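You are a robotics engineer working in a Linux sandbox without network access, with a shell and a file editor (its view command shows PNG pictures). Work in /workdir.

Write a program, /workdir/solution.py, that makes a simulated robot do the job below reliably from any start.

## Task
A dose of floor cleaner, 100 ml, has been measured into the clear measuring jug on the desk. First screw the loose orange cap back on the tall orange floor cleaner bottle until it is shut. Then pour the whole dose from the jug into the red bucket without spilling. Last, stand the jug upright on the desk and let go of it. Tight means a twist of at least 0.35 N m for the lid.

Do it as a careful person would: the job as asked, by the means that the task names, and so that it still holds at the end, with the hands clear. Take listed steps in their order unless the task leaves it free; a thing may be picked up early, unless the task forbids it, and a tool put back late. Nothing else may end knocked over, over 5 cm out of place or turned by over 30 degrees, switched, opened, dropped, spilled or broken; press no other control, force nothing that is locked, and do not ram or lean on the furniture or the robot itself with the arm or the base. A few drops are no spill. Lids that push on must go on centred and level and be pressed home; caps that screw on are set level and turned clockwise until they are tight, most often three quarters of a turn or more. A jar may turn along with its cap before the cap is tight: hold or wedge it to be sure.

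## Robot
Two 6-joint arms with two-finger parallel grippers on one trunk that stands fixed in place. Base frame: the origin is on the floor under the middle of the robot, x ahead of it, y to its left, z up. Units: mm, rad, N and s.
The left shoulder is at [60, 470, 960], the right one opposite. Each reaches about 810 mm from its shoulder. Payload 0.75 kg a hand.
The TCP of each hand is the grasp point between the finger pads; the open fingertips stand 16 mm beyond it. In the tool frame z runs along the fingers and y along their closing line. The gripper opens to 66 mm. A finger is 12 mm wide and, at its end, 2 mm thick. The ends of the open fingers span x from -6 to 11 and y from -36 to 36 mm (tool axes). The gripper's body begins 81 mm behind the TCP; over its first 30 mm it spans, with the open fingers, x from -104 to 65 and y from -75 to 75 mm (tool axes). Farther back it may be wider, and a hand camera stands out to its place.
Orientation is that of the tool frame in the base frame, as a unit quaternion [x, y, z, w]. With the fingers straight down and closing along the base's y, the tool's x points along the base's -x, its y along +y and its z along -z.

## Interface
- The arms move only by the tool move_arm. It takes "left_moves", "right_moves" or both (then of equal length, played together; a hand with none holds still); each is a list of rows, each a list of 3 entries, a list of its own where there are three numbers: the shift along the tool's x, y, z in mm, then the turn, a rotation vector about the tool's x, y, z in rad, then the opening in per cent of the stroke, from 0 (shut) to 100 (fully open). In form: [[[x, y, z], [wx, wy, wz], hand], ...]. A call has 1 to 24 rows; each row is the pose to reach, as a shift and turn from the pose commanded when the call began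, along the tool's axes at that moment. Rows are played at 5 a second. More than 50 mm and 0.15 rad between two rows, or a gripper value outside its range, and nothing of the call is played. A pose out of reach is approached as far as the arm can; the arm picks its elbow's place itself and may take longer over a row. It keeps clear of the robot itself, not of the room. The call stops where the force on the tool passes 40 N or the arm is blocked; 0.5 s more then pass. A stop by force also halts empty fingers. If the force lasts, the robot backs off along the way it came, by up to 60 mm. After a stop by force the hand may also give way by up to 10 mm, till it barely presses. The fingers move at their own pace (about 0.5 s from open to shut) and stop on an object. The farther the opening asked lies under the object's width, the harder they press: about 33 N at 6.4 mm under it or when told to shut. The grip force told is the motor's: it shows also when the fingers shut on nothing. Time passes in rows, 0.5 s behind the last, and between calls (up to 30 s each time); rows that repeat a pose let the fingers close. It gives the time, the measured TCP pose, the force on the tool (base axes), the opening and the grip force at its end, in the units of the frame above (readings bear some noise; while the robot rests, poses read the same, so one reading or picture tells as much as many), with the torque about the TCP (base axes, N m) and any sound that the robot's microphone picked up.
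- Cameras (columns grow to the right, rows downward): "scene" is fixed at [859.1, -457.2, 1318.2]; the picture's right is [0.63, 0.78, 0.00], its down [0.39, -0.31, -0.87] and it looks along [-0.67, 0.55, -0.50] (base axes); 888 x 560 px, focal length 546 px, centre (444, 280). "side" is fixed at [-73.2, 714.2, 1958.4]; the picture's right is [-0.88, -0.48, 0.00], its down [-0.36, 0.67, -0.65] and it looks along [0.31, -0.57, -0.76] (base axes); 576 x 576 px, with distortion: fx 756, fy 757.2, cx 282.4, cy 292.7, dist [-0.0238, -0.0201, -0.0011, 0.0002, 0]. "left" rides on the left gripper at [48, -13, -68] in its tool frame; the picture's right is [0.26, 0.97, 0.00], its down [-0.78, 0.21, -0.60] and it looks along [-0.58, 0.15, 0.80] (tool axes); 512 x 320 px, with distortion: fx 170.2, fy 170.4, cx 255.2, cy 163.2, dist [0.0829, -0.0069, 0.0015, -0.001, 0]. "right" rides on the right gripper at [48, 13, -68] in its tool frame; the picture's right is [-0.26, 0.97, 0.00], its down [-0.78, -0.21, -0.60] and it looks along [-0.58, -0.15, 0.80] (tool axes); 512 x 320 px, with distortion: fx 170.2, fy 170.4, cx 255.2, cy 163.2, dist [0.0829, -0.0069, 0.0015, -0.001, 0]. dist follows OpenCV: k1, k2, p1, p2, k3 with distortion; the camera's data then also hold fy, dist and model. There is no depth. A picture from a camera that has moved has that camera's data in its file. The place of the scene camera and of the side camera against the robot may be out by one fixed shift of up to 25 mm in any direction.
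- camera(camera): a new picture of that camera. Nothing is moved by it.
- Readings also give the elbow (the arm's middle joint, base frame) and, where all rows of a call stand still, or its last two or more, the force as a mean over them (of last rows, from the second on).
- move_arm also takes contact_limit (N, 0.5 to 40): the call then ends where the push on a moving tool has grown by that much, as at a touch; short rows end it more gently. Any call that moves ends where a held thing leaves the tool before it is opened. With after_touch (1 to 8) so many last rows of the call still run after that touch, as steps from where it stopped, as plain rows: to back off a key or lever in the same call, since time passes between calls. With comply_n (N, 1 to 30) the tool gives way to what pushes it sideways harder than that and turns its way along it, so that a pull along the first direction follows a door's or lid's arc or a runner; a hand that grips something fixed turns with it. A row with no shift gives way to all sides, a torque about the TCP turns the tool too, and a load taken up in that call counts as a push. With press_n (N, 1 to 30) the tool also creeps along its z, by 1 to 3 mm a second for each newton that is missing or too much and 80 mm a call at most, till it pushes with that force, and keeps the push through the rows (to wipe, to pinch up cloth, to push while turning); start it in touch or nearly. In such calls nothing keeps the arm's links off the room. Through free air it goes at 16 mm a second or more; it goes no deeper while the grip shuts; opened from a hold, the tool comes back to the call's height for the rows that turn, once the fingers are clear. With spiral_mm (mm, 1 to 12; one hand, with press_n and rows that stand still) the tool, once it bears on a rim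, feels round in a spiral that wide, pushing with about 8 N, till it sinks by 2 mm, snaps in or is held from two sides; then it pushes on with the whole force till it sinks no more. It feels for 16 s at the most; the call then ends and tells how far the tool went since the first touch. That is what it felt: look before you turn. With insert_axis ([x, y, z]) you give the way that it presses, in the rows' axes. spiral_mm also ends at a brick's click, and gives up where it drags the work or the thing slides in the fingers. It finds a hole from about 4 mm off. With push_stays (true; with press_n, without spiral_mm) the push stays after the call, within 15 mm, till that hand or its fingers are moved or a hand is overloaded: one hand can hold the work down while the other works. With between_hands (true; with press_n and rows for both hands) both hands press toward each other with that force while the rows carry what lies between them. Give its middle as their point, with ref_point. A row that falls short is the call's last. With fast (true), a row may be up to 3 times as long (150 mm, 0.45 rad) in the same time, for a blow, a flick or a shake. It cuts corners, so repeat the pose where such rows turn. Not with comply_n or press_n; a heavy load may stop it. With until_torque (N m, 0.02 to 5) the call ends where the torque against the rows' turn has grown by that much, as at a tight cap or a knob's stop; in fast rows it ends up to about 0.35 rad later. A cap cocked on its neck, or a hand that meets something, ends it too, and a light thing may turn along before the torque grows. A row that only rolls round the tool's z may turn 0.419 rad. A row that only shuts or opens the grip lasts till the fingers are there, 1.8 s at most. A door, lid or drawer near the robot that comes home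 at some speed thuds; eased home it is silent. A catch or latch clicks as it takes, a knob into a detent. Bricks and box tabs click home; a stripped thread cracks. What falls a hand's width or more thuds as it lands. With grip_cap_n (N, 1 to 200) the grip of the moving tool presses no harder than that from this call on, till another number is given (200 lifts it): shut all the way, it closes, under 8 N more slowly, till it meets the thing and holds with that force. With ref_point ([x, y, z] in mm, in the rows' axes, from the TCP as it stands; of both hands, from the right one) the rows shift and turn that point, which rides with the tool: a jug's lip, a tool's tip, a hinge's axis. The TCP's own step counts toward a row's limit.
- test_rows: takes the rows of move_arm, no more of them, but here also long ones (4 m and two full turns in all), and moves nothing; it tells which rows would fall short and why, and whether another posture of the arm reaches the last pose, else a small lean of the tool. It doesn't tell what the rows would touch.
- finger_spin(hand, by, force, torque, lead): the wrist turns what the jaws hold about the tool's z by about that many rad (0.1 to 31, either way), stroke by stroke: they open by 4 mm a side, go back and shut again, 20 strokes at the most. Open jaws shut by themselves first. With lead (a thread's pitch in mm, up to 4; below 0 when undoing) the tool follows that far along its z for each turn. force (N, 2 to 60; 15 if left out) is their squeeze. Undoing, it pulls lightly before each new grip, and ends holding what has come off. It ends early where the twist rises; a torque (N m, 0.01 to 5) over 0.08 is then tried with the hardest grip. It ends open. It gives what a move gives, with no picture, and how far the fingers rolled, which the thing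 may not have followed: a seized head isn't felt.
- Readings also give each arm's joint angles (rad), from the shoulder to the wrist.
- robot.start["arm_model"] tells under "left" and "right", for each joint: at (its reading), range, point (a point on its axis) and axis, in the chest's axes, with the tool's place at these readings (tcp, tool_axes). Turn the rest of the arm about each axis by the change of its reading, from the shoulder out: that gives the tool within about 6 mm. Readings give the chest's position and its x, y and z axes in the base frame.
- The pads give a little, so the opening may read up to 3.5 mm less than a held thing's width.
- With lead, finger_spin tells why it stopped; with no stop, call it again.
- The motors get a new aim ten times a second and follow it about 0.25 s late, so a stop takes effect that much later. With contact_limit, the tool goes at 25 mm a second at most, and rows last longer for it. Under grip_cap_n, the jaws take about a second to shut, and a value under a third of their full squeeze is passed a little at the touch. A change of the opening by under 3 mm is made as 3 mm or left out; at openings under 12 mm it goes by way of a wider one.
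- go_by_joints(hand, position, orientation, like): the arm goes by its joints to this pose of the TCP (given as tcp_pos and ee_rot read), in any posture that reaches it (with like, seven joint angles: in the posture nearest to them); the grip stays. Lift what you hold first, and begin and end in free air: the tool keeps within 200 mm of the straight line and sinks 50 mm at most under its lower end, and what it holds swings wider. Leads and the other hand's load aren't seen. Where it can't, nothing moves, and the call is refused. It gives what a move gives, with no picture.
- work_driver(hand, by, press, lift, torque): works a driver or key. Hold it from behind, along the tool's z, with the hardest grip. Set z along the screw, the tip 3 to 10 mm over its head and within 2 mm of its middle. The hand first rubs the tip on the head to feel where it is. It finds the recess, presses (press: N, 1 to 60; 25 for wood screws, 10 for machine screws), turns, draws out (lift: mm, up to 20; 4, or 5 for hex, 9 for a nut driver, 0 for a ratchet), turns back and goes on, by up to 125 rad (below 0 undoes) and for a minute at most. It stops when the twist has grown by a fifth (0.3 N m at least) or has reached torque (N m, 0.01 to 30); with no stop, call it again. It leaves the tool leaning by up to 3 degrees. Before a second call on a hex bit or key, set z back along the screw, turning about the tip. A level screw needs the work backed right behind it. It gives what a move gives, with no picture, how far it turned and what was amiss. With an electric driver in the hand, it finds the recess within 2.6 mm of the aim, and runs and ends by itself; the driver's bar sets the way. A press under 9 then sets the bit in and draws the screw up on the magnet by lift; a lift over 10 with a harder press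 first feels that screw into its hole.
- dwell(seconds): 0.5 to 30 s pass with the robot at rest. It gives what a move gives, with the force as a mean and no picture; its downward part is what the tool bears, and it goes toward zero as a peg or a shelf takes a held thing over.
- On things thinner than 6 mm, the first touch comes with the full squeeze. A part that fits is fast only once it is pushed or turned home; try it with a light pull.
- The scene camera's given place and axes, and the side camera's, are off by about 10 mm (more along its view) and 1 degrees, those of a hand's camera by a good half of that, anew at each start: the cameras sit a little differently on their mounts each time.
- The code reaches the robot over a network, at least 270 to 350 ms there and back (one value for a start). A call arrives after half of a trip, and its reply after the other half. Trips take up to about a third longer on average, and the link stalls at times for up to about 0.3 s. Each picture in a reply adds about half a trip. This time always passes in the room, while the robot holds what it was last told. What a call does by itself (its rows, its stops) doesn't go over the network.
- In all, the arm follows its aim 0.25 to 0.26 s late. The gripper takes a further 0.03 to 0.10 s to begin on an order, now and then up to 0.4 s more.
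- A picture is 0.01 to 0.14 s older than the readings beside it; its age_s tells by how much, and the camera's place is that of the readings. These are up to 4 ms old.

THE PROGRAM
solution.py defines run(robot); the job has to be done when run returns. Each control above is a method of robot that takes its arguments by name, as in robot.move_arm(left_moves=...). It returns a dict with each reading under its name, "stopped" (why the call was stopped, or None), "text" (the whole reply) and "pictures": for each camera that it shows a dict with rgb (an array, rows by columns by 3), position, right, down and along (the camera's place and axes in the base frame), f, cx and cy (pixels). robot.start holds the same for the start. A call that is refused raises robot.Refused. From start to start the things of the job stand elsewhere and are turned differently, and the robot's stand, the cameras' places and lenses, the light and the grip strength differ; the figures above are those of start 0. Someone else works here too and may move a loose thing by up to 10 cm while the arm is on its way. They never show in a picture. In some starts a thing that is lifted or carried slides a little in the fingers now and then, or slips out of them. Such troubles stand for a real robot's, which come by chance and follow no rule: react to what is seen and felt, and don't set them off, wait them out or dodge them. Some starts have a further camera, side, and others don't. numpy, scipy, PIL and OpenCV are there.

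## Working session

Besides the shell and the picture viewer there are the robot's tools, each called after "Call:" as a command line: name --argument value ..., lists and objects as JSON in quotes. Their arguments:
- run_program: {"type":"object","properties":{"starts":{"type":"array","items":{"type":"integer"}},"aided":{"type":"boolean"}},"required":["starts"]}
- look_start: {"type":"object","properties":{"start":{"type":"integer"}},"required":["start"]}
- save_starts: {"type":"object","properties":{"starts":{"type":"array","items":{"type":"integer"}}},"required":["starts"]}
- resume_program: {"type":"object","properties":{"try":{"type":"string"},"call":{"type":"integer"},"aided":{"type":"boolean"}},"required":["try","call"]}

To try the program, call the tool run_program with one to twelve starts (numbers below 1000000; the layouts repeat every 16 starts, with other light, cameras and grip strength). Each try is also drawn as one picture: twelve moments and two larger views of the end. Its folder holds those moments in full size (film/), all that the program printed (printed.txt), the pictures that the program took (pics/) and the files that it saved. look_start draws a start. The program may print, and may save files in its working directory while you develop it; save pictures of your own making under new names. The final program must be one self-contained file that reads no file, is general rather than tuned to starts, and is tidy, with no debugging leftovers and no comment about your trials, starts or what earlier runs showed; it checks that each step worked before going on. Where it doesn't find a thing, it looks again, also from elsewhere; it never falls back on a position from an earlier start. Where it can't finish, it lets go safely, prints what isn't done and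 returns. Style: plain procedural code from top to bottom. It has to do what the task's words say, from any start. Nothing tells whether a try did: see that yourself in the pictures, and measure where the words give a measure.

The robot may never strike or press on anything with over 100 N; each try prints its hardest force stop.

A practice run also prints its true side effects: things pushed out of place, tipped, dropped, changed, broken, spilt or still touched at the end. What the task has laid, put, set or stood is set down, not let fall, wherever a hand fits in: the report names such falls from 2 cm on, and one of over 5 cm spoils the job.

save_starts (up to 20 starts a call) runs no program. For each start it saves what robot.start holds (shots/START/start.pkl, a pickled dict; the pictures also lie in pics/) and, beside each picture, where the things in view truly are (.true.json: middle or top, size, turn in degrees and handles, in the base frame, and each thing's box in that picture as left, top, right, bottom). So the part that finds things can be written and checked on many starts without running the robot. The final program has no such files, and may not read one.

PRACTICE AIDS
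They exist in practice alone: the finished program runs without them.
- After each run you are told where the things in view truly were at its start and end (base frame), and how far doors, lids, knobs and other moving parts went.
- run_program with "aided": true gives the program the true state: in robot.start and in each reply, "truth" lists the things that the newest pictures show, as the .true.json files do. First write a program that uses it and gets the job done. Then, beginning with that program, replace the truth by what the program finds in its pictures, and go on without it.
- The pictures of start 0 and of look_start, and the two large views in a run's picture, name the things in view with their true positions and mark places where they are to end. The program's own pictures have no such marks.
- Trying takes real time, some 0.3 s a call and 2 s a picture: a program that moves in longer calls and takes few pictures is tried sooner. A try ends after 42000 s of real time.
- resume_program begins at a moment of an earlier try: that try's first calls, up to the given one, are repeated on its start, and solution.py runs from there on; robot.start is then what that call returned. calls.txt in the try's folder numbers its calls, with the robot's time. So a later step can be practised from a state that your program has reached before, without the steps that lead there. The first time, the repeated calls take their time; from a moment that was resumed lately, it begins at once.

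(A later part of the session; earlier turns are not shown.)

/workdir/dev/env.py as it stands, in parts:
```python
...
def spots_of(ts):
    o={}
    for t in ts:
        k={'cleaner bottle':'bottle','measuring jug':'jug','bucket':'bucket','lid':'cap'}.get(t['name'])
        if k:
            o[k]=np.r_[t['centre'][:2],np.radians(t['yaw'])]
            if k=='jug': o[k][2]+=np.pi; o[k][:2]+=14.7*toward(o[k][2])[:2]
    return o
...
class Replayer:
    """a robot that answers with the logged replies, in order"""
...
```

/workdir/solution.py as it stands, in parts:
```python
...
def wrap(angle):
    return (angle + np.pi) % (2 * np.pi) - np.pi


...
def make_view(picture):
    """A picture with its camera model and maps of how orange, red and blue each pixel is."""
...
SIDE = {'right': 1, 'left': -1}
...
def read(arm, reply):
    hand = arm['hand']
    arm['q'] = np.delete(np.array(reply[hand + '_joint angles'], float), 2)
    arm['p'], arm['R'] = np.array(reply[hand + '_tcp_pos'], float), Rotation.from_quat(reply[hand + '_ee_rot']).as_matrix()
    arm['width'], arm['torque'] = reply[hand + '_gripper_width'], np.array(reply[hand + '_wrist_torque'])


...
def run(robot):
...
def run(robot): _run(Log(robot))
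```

View /workdir/dev/v.png

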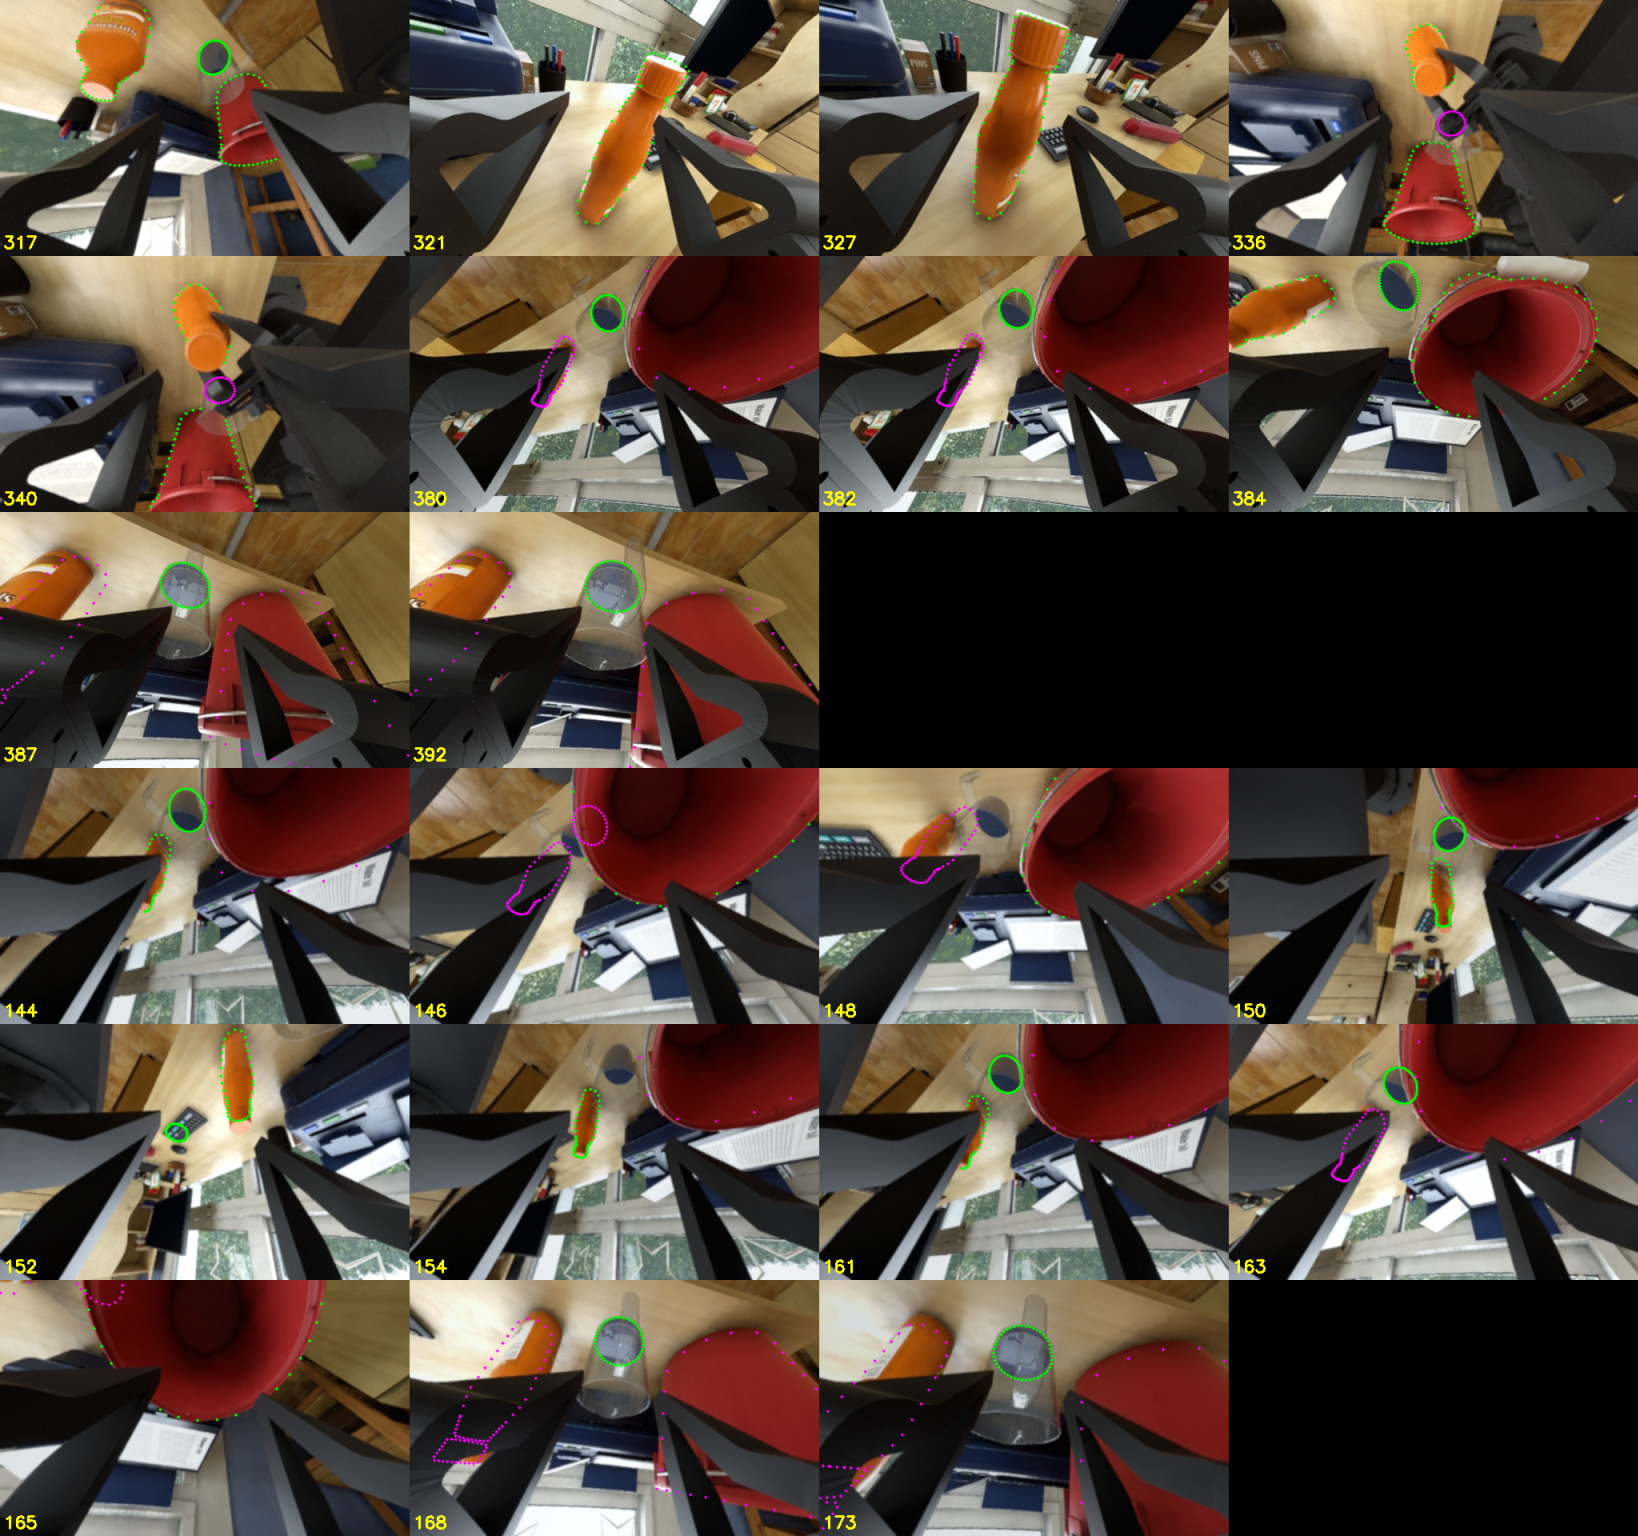

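```bash
cd /workdir && cp -r src dev/src_ctx6a
cat > dev/cases.py <<'E'
# python3 dev/cases.py RUN... : replays each run through its own code and stores every look (picture, pose, mount, masks, things, truth) in dev/cases/RUN.pkl
import sys,subprocess
if len(sys.argv)>2:
    for r in sys.argv[1:]: subprocess.run([sys.executable,__file__,r])
    sys.exit()
exec(open('/workdir/dev/env.py').read())
RUN=sys.argv[1].rstrip('/'); exec(open(RUN+'/solution.py').read().split('import pickle\n')[0])
C=[]; _hv=hand_view; _fv=fixed_view
def keep(arm,v,kind,cam):
    f=sys._getframe(2); names=[]; name=None
    while f: 
        names.append(f.f_code.co_name)
        if f.f_code.co_name=='sight': name=f.f_locals['name']
        f=f.f_back
    o=RB.L[RB.n][2]; off=arm.get('offset',np.zeros(3))*(cam in SIDE)
    C.append(dict(run=RUN[5:],n=RB.n,cam=cam,caller=names,name=name,pic=o['pictures'][cam],p=v['p']-off,R=v['R'],clear=v['clear']>0.5,tcp=(arm['p'],arm['R']),
      load=arm['load'] and {k:np.copy(x) if k!='name' else x for k,x in arm['load'].items() if k in('name','p','R')},things={k:s.copy() for k,s in arm['things'].items()},truth=spots_of(o.get('truth') or [])))
    return v
def hand_view(arm): return keep(arm,_hv(arm),'hand',arm['hand'])
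def fixed_view(arm,camera): return keep(arm,_fv(arm,camera),'fixed',camera)
RB=Replayer(RUN)
import io,contextlib
try:
    with contextlib.redirect_stdout(io.StringIO()): run(RB)
except (StopIteration,RuntimeError) as e: print('end:',e)
known={}
for c in C[::-1]: known.update(c['truth'])
for c in C: known.update(c['truth']); c['truth']=dict(known)
os.makedirs('/workdir/dev/cases',exist_ok=True); pickle.dump(C,open('/workdir/dev/cases/'+RUN[5:]+'.pkl','wb')); print(RUN,len(C),RB.n,len(RB.L))
E
cat >> dev/env.py <<'E'
def cases(pat='*'):
    for f in sorted(glob.glob(f'/workdir/dev/cases/{pat}.pkl')): yield from pickle.load(open(f,'rb'))
def view_of(c): return dict(make_view(c['pic']),p=c['p'],R=c['R'],clear=c['clear'].astype(np.float32))
E
time python3 dev/cases.py runs/032_start2 runs/032_start3 runs/032_start4 runs/032_start5 runs/019_start1; du -sh dev/cases; python3 - <<'E'
exec(open('/workdir/dev/env.py').read())
last=None
for c in cases():
    if c['name'] and 'bottle' in c['truth']:
        b=c['things'].get('bottle',c['things'].get('shut')); 
        if c['run']!=last: print(); print(c['run'],end=': '); last=c['run']
        print('%d%s:%.2f/%.2f'%(c['n'],c['name'][0],wrap(2*(b[2]-c['truth']['bottle'][2]))/2,wrap(c['things']['jug'][2]-c['truth']['jug'][2])),end=' ')
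E
```

```text
runs/032_start2 56 343 344
runs/032_start3 35 207 208
runs/032_start4 50 435 436
runs/032_start5 39 184 185
runs/019_start1 35 192 193
210M	dev/cases

032_start2: 9b:-0.05/-0.03 14b:0.03/-0.03 59b:-0.04/-0.03 64b:0.03/-0.03 93c:0.01/-0.03 98c:0.01/-0.03 109b:0.01/-0.03 181s:1.08/-0.03 182s:1.08/-0.03 187s:-0.15/-0.03 196s:-0.10/-0.03 197s:-0.10/-0.03 202s:-0.08/-0.03 203s:-0.08/-0.03 234s:0.02/-0.05 239s:-0.01/-0.05 248s:-0.00/-0.05 249s:-0.00/-0.05 254s:-0.23/-0.05 
032_start3: 10c:0.17/0.05 15c:0.17/0.05 24b:0.17/0.05 84s:0.06/0.04 89s:0.04/0.04 98s:0.02/0.04 103s:0.01/0.04 168j:0.07/-0.01 173j:0.07/0.00 
032_start4: 9b:-0.01/0.00 14b:0.06/0.00 39c:0.12/0.00 44c:0.12/0.00 55b:0.12/0.00 134c:0.04/0.02 139c:0.04/0.03 150b:0.04/0.03 223b:0.07/0.02 228b:-0.05/0.02 257c:-0.03/0.02 262c:-0.03/0.02 269b:-0.03/0.02 321s:-0.01/0.03 322s:-0.01/0.03 327s:-0.09/0.03 336s:-0.13/0.03 340s:0.02/0.03 387j:-0.04/-0.01 392j:-0.04/-0.01 
032_start5: 9c:-0.05/-0.01 14c:-0.05/-0.01 21b:-0.05/-0.01 74s:0.00/0.00 75s:0.00/0.00 80s:-0.27/0.00 87s:0.08/0.00 92s:0.10/-0.01 
real	1m40.797s
user	1m39.259s
sys	0m2.533s
```

```bash
cd /workdir && ls && wc -l src/* && cat dev/build.sh
```

```text
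dev
pics
runs
shots
solution.py
src
start0
   70 src/a_math.py
   91 src/b_pic.py
  193 src/c_find.py
   91 src/d_kin.py
  265 src/e_plan.py
  158 src/f_move.py
  165 src/g_look.py
  295 src/h_job.py
 1328 total
#!/bin/sh
cd /workdir && cat $(for f in src/*.py; do echo $f; done) "$@" > solution.py && python3 -m py_compile solution.py && rm -rf __pycache__
```

```bash
cd /workdir && cat src/a_math.py src/b_pic.py
```

```text
"""Screw the cap on the cleaner bottle, pour the jug into the bucket and stand the jug back on the desk.

Lengths are in mm and angles in rad. A pose is a pair (position, rotation matrix) in the base frame.
"""
from itertools import product

import cv2
import numpy as np
from scipy.spatial.distance import cdist
from scipy.spatial.transform import Rotation

UP = np.array([0.0, 0.0, 1.0])


# ---------------------------------------------------------------- small geometry

def unit(v):
    return np.asarray(v, float) / np.maximum(np.linalg.norm(v, axis=-1, keepdims=True), 1e-9)


def wrap(angle):
    return (angle + np.pi) % (2 * np.pi) - np.pi


def heading(v):
    return np.arctan2(v[..., 1], v[..., 0])


def toward(angle):
    return np.array([np.cos(angle), np.sin(angle), 0.0])


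def at_height(p, z):
    return np.array([p[0], p[1], z], float)


def rot(vector):
    return Rotation.from_rotvec(vector).as_matrix()


def rot_vector(R):
    return Rotation.from_matrix(R).as_rotvec()


def rot_y(angle):
    return rot(np.multiply.outer(angle, [0.0, 1.0, 0.0]))


def rot_z(angle):
    return rot(np.multiply.outer(angle, UP))


def ring(a, z, b=None, power=2.0, n=72):
    """Points of a level circle, or of a rounded oval with half axes a and b."""
    t = np.arange(n) * 2 * np.pi / n
    r = (np.abs(np.cos(t)) ** power + np.abs(np.sin(t)) ** power) ** (-1 / power)
    return np.column_stack([a * r * np.cos(t), (b or a) * r * np.sin(t), np.full(n, float(z))])


def solve(residual, x, prior, sigma, steps=3):
    """Robust Gauss-Newton fit with a Gaussian prior; residuals are in units of their noise."""
    x, sigma = np.array(x, float), np.asarray(sigma, float)
    for _ in range(steps):
        r = residual(x)
        J = np.column_stack([(residual(x + 1e-3 * d) - r) * 1e3 for d in np.diag(sigma)])
        w = 1 / (1 + (r / 2) ** 2)
        x = x - sigma * np.linalg.solve(J.T @ (J * w[:, None]) + np.eye(len(x)), J.T @ (w * r) + (x - prior) / sigma)
    return x


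# ---------------------------------------------------------------- pictures

def make_view(picture):
    """A picture with its camera model and maps of how orange, red and blue each pixel is."""
    u, _, vt = np.linalg.svd(np.column_stack([picture['right'], picture['down'], picture['along']]))
    image = picture['rgb'].astype(np.float32)
    r, g, b = cv2.split(cv2.GaussianBlur(image, (0, 0), 0.7) + 6)
    warm, yellow, cold = (r - g) / (r + g), (g - b) / (g + b), (b - r) / (b + r)
    orange = np.clip(np.minimum((warm - 0.12) / 0.15, (yellow - 0.18) / 0.25), 0, 1)
    return dict(image=image, p=np.array(picture['position'], float), R=u @ vt,
                focal=np.array([picture['f'], picture.get('fy', picture['f'])]),
                centre=np.array([picture['cx'], picture['cy']]), dist=np.array(picture.get('dist', np.zeros(5)), float),
                orange=orange, labelled=cv2.morphologyEx(orange, cv2.MORPH_CLOSE, np.ones((7, 7))),
                red=np.clip(np.minimum((warm - 0.2) / 0.2, (0.28 - yellow) / 0.15), 0, 1),
                blue=np.interp(cold, [-0.25, -0.05, 0.15], [0, 0.4, 1]).astype(np.float32),
                warm=np.clip((warm - 0.06) / 0.2, 0, 1), redness=1.4 * (image[..., 0] - image[..., 1]),
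                dark=1 - np.sqrt(image.max(2) / 255),
                haze=np.log(b + 20) - 0.6 * np.log(r + 20), clear=np.pad(np.ones_like(r)[3:-3, 3:-3], 3))


def project(view, points):
    X = (points - view['p']) @ view['R']
    depth = np.maximum(X[..., 2], 0.35 * np.hypot(X[..., 0], X[..., 1]) + 1e-6)
    x, y = X[..., 0] / depth, X[..., 1] / depth
    k1, k2, p1, p2, k3 = view['dist']
    q = np.minimum(x * x + y * y, 4)
    s = 1 + q * (k1 + q * (k2 + q * k3))
    return view['centre'] + view['focal'] * np.stack([x * s + 2 * p1 * x * y + p2 * (q + 2 * x * x),
                                                      y * s + 2 * p2 * x * y + p1 * (q + 2 * y * y)], -1)


def sample(image, uv):
    flat = uv.reshape(-1, 2).astype(np.float32)
    block = np.resize(flat, (len(flat) // 1000 + 1, 1000, 2))
    values = cv2.remap(image, block, None, cv2.INTER_LINEAR, borderMode=cv2.BORDER_REPLICATE)
    return values.reshape((-1,) + image.shape[2:])[:len(flat)].reshape(uv.shape[:-1] + image.shape[2:])


def hidden_by(view, parts, border=3):
    """The view with whatever lies behind these convex parts marked as not clear."""
    clear = view['clear'].copy()
    for part in parts:
        cv2.fillConvexPoly(clear, cv2.convexHull(np.round(project(view, part)).astype(np.int32)), 0.0)
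    return dict(view, clear=cv2.erode(clear, np.ones((2 * border + 1,) * 2)))


def normals(uv, ahead):
    along = unit(ahead - uv)
    return np.stack([along[..., 1], -along[..., 0]], -1)


def hull(view, points, n):
    """n evenly spread points on the convex outline of a solid, and their outward normals in the picture."""
    uv = project(view, points)
    k = cv2.convexHull(uv.astype(np.float32), returnPoints=False, clockwise=False)[:, 0]
    k = np.r_[k, k[0]]
    length = np.r_[0, np.cumsum(np.linalg.norm(np.diff(uv[k], axis=0), axis=1) + 1e-9)]
    s = (np.arange(n) + 0.5) / n * length[-1]
    i = np.searchsorted(length, s) - 1
    share = ((s - length[i]) / (length[i + 1] - length[i]))[:, None]
    return points[k[i]] * (1 - share) + points[k[i + 1]] * share, normals(uv[k[i]], uv[k[i + 1]])


def outline(view, parts, n):
    """The outline of several convex parts taken together."""
    hulls = [hull(view, part, n) for part in parts]
    points, normal = np.vstack([h[0] for h in hulls]), np.vstack([h[1] for h in hulls])
    uv = project(view, points)
    depth = ((uv * normal).sum(1) - uv @ normal.T).reshape(len(uv), len(parts), n).min(2)
    outer = depth.max(1) < 0.3
    return points[outer], normal[outer]


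def find_edges(view, uv, normal, span, colour=None):
    """The clearest step along each normal, and its weight. With a colour, only steps out of that colour count."""
    t = np.arange(-span - 1.5, span + 1.51, 0.25)
    line = uv[:, None] + normal[:, None] * t[:, None]
    profile = np.atleast_3d(sample(view['redness' if colour == 'warm' else 'image'], line))
    step = np.linalg.norm(profile[:, 2:-10] - profile[:, 10:-2], axis=2)
    if colour:
        inner, outer = (np.maximum(sample(view[colour], line), sample(view[colour], line + d * normal[:, None]))
                        for d in (-2, 2))
        step *= np.clip(3 * (inner[:, :-12] - outer[:, 12:]), 0, 1)
    t = t[6:-6]
    k, top = step.argmax(1), step.max(1)
    w = np.maximum(step - 0.7 * top[:, None], 0) * (np.abs(t - t[k][:, None]) < 2) + 1e-9
    edge = uv + normal * ((w * t).sum(1) / w.sum(1))[:, None]
    clear = (sample(view['clear'], uv) > 0.9) & (sample(view['clear'], edge) > 0.9)
    return edge, np.clip((top - 6) / 20, 0, 1) * (k > 0) * (k < len(t) - 1) * clear
```

```bash
cd /workdir && cat src/c_find.py
```

```text
# ---------------------------------------------------------------- finding the things

DESK = 730.0
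MOUTH, NECK_TOP, CAP_SEAT = 236.0, 248.0, 231.0
CAP_HEIGHT, JUG_HEIGHT, BUCKET_HEIGHT = 24.0, 145.0, 265.0
BOTTLE_RINGS = [ring(a, MOUTH - depth, b, power) for depth, a, b, power in (
    (236, 43.5, 25.2, 2.6), (228, 48.9, 30.2, 2.6), (84, 49.2, 30.5, 2.6), (71, 47.9, 28.8, 2.6), (56, 42.2, 25.2, 2.5),
    (37, 30.1, 21.8, 2.3), (24, 22.7, 18.5, 2.1), (12, 16.5, 16.5, 2), (0, 16.5, 16.5, 2))]
HANDLE = np.array([[-r, 0, z] for r, z in ((67, 135), (73, 135), (79, 134), (85, 132), (90, 129), (94, 123), (96, 115),
                                           (97, 104), (97, 92), (97, 80), (97, 68), (97, 56), (97, 45))])
SPOUT = np.array([[r, 0, JUG_HEIGHT] for r in (62, 65, 68)])
JUG_WALL = np.vstack([ring(47, 0), ring(58, JUG_HEIGHT)])
HEADINGS = np.radians(np.arange(0, 360, 2))
SOLIDS = dict(
    bucket=[np.vstack([ring(97, 0), ring(119, 252)]), np.vstack([ring(129.5, 252), ring(129.5, 262)])],
    bottle=[np.vstack(BOTTLE_RINGS[a:b]) for a, b in ((0, 6), (5, 8), (7, 9))],
    cap=[np.vstack([ring(19, 0), ring(19, 22), ring(17.5, CAP_HEIGHT)])],
    jug=[np.vstack([ring(46.2, 2), ring(48.4, 17.5)])])
SOLIDS['shut'] = [*SOLIDS['bottle'][:2], SOLIDS['cap'][0] + CAP_SEAT * UP]
OVAL, LOW = ('bottle', 'shut'), ('cap', 'jug')
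COLOUR = dict(bucket='red', bottle='labelled', cap='orange', jug='blue', shut='labelled')
EDGE_COLOUR = dict(COLOUR, cap='warm')


def standing(points, spot):
    """Points of a thing's model when it stands on the desk at spot = (x, y, turn)."""
    c, s = np.cos(spot[2]), np.sin(spot[2])
    return points @ np.array([[c, s, 0], [-s, c, 0], [0, 0, 1]]) + [spot[0], spot[1], DESK]


def solid(name, spot):
    return [standing(part, spot) for part in SOLIDS[name]]


def search(view, name, near, radius, turns, step):
    """The spot within radius of near where the thing's colour best fills its outline and ends there."""
    shifts = np.arange(-radius, radius + 1, step)
    grid = np.stack(np.meshgrid(shifts, shifts, [0.0]), -1).reshape(-1, 1, 3)
    best = 0.0, None
    for turn in turns:
        points, normal = outline(view, solid(name, (*near[:2], turn)), 30)
        inset = normal * np.maximum(1.8, 5 * view['focal'][0] / np.linalg.norm(points - view['p'], axis=1))[:, None]
        uv = project(view, points + grid)
        clear = sample(view['clear'], uv)
        colour = view[COLOUR[name]]
        inner = (sample(colour, uv - inset) + sample(colour, uv - 2.2 * inset)) / 2
        score = (clear * (inner - sample(colour, uv + inset))).sum(1) / np.maximum(clear.sum(1), 0.6 * len(points))
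        score -= 0.06 * abs(turn - np.nan_to_num(near[2], nan=turn))
        if score.max() > best[0]:
            best = score.max(), np.r_[near[:2] + grid[score.argmax(), 0, :2], turn]
    return best


def search_desk(view, name):
    """Search all of the desk that the arms can work on."""
    turns = np.arange(4) * np.pi / 4 if name in OVAL else [0.0]
    tiles = [np.array([x, y, np.nan]) for x in range(260, 561, 100) for y in range(-400, 401, 100)]
    score, spot = max((search(view, name, tile, 50, turns, 7) for tile in tiles), key=lambda found: found[0])
    return search_near(view, name, spot, 12) if score > 0 else (score, spot)


def search_near(view, name, spot, radius):
    turns = spot[2] + np.arange(-4, 4) * np.pi / 8 if name in OVAL else np.nan_to_num(spot[2:])
    return search(view, name, spot, radius, turns, 3)


def levelled(view, fix):
    """The view with its camera raised by fix[0] and tipped about x and y by fix[1:]."""
    return dict(view, p=view['p'] + fix[0] * UP, R=rot([fix[1], fix[2], 0]) @ view['R'])


def edge_model(view, name, spot):
    """Model points of a thing's edges in this view, with their normals and the colour that ends there."""
    points, normal = outline(view, solid(name, spot), 50 if name in OVAL else 90)
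    edges = [((points - [spot[0], spot[1], DESK]) @ rot_z(spot[2]), normal, EDGE_COLOUR[name])]
    above = view['p'][2] - DESK - MOUTH
    if name == 'bottle' and above > 30:
        mouth = ring(15.4 if above < 160 else 16.5, MOUTH)  # from close by, the inner edge of the rim is the clearer one
        uv = project(view, standing(mouth, spot))
        edges.append((mouth, normals(uv, np.roll(uv, -1, 0)), None))
    return edges


def fit(view, spots, fix, doubt, tipped=0.0):
    """Fit the things' spots, and the camera's true height and tilt, to the edges in the picture.

    Gives the camera's fix, the spots and, for each thing, the share of its visible edges that matched."""
    names = list(spots)
    prior = np.concatenate([fix] + [spots[name] for name in names])
    x = np.r_[fix + tipped, prior[3:]]
    for span in (10, 7, 5, 3, 2, 2):
        seen, found = levelled(view, x[:3]), []
        for k, name in enumerate(names, 1):
            for points, normal, colour in edge_model(seen, name, x[3 * k:3 * k + 3]):
                uv = project(seen, standing(points, x[3 * k:3 * k + 3]))
                found.append((k, points, normal, *find_edges(view, uv, normal, span, colour), sample(view['clear'], uv)))

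        def misses(x):
            camera = levelled(view, x[:3])
            return np.concatenate([((project(camera, standing(points, x[3 * k:3 * k + 3])) - edge) * normal).sum(1)
                                   for k, points, normal, edge, _, _ in found])

        weight = np.concatenate([f[4] for f in found])
        x = solve(lambda x: misses(x) * weight / (0.2 * span), x, prior, np.r_[doubt, [40, 40, 0.4] * len(names)])
    owner, clear = np.concatenate([np.full(len(f[1]), f[0]) for f in found]), np.concatenate([f[5] for f in found])
    matched = (np.abs(misses(x)) < 1.0) & (weight > 0)
    share = {name: matched[owner == k].sum() / max(clear[owner == k].sum(), 0.4 * np.sum(owner == k))
             for k, name in enumerate(names, 1)}
    return x[:3], {name: x[3 * k:3 * k + 3] for k, name in enumerate(names, 1)}, share


def find_shift(view, points, colour, reach):
    """How far a small round solid, seen from close by, is from where these points have it. None if it is not there."""
    rim, normal = hull(view, points, 72)
    steps, fits = np.arange(-reach, reach + 0.1, 1.5), []

    def misses(shift):
        return ((project(view, rim + shift) - edge) * normal).sum(1)

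    for depth in steps[::2]:
        shifts = np.array(list(product(steps, steps, [depth]))) @ view['R'].T
        uv = project(view, rim + shifts[:, None])
        step = sample(view[colour], uv - 1.5 * normal) - sample(view[colour], uv + 1.5 * normal)
        shift = shifts[(sample(view['clear'], uv) * np.sqrt(step.clip(0))).sum(1).argmax()]
        for span in (3, 2, 2):
            edge, weight = find_edges(view, project(view, rim + shift), normal, span, colour)
            shift = solve(lambda shift: misses(shift) * weight / (0.2 * span), shift, np.zeros(3), [reach / 3] * 3)
        fits.append((np.mean(weight * np.exp(-misses(shift) ** 2)) - 0.03 * np.sum((shift / reach) ** 2), shift))
    match, shift = max(fits, key=lambda found: found[0])
    return shift if match > 0.15 else None


def handle_votes(view, spots):
    """Votes for and against each heading of the jug, by the faint ridge of haze that its handle and spout make."""
    spot, votes = spots['jug'], 0.0
    nearer = [name for name in spots if name not in LOW and np.linalg.norm(spots[name][:2] - view['p'][:2])
              < np.linalg.norm(spot[:2] - view['p'][:2]) + 30]
    clear = hidden_by(view, [part for name in nearer for part in solid(name, spots[name])], 1)['clear']
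    clear *= 0.35 + 0.65 * hidden_by(view, [standing(JUG_WALL, spot)], 0)['clear']
    for middle in (HANDLE[:6], HANDLE[6:], SPOUT):
        points = np.array([standing(middle, (*spot[:2], turn)) for turn in HEADINGS])
        uv, scale = project(view, points), view['focal'][0] / ((points - view['p']) @ view['R'][:, 2]).clip(20)
        along = np.gradient(uv, axis=1)
        across = normals(uv, uv + along) * scale[..., None]
        slack = np.array([0.0] if middle is SPOUT else [-4.0, 0.0, 4.0])
        places = uv + np.multiply.outer(np.add.outer([0, 16, -16], slack), across)
        haze = sample(view['haze'], places)
        left, right = haze[0] - haze[1:]
        on_liquid = sample(view['blue'], places[1:]).min(0) > 0.7
        ridge = np.where(on_liquid, np.minimum(np.abs(left), np.abs(right)) * (left * right > 0), np.minimum(left, right))
        weight = np.minimum(np.linalg.norm(along, axis=2) / (4 * scale), 1) * sample(clear, places[0]) * sample(view['clear'], places).min(0)
        votes = votes + (((np.clip(ridge / 0.06, 0, 1) - 0.3) * weight).sum(2) - np.abs(slack)[:, None] / 16).max(0)
    return votes


def jug_heading(votes):
    """The heading of the jug's spout that has the most votes, and its lead over the other headings."""
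    apart = wrap(HEADINGS - HEADINGS[votes.argmax()])
    weight = np.maximum(votes - votes.max() + 0.25 * np.ptp(votes), 0) * (np.abs(apart) < 0.25) + 1e-9 * (apart == 0)
    return wrap(HEADINGS[votes.argmax()] + apart @ weight / weight.sum()), votes.max() - votes[np.abs(apart) > 0.4].max()


def match_things(view, guesses, radius, doubt, fix, tipped):
    """Search and fit the things, starting with the camera's fix tipped by so much. Gives the match, fix and spots."""
    spots, rest = {}, levelled(view, fix + tipped)
    for name in sorted(guesses, key=lambda name: name in LOW):
        seen, guess = rest if name in LOW else levelled(view, fix + tipped), guesses[name]
        score, spot = search_desk(seen, name) if guess is None else search_near(seen, name, guess, radius)
        if score > (0.25 if name == 'jug' and guess is not None else 0.38):
            spots[name] = spot
            rest = rest if name in LOW else hidden_by(rest, solid(name, spot), 1)
    while spots:
        tall = set(spots) - set(LOW)
        if tipped.any() and not tall:
            break
        better, fitted, share = fit(view, spots, fix, doubt if tall or len(spots) > 1 else (doubt[0], 0.001, 0.001), tipped)
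        worst = min(share, key=share.get)
        if share[worst] > 0.4:
            return sum(share.values()) - 0.02 * np.sum(((better - fix) / doubt) ** 2), better, fitted
        del spots[worst]
    return 0.0, fix, {}


def find_things(view, guesses, radius, doubt, fix=np.zeros(3)):
    """Find the things named in guesses, each near its guess, or anywhere on the desk if it has none.

    Gives the camera's fix and the spots of those found."""
    tips = [(0, 0, 0)]
    if set(guesses) - set(LOW) and doubt[1] > 0.02:
        tips += [(0, 0.05, 0), (0, -0.05, 0), (0, 0, 0.05), (0, 0, -0.05)]
    return max((match_things(view, guesses, radius, doubt, fix, np.array(tip)) for tip in tips), key=lambda match: match[0])[1:]
```

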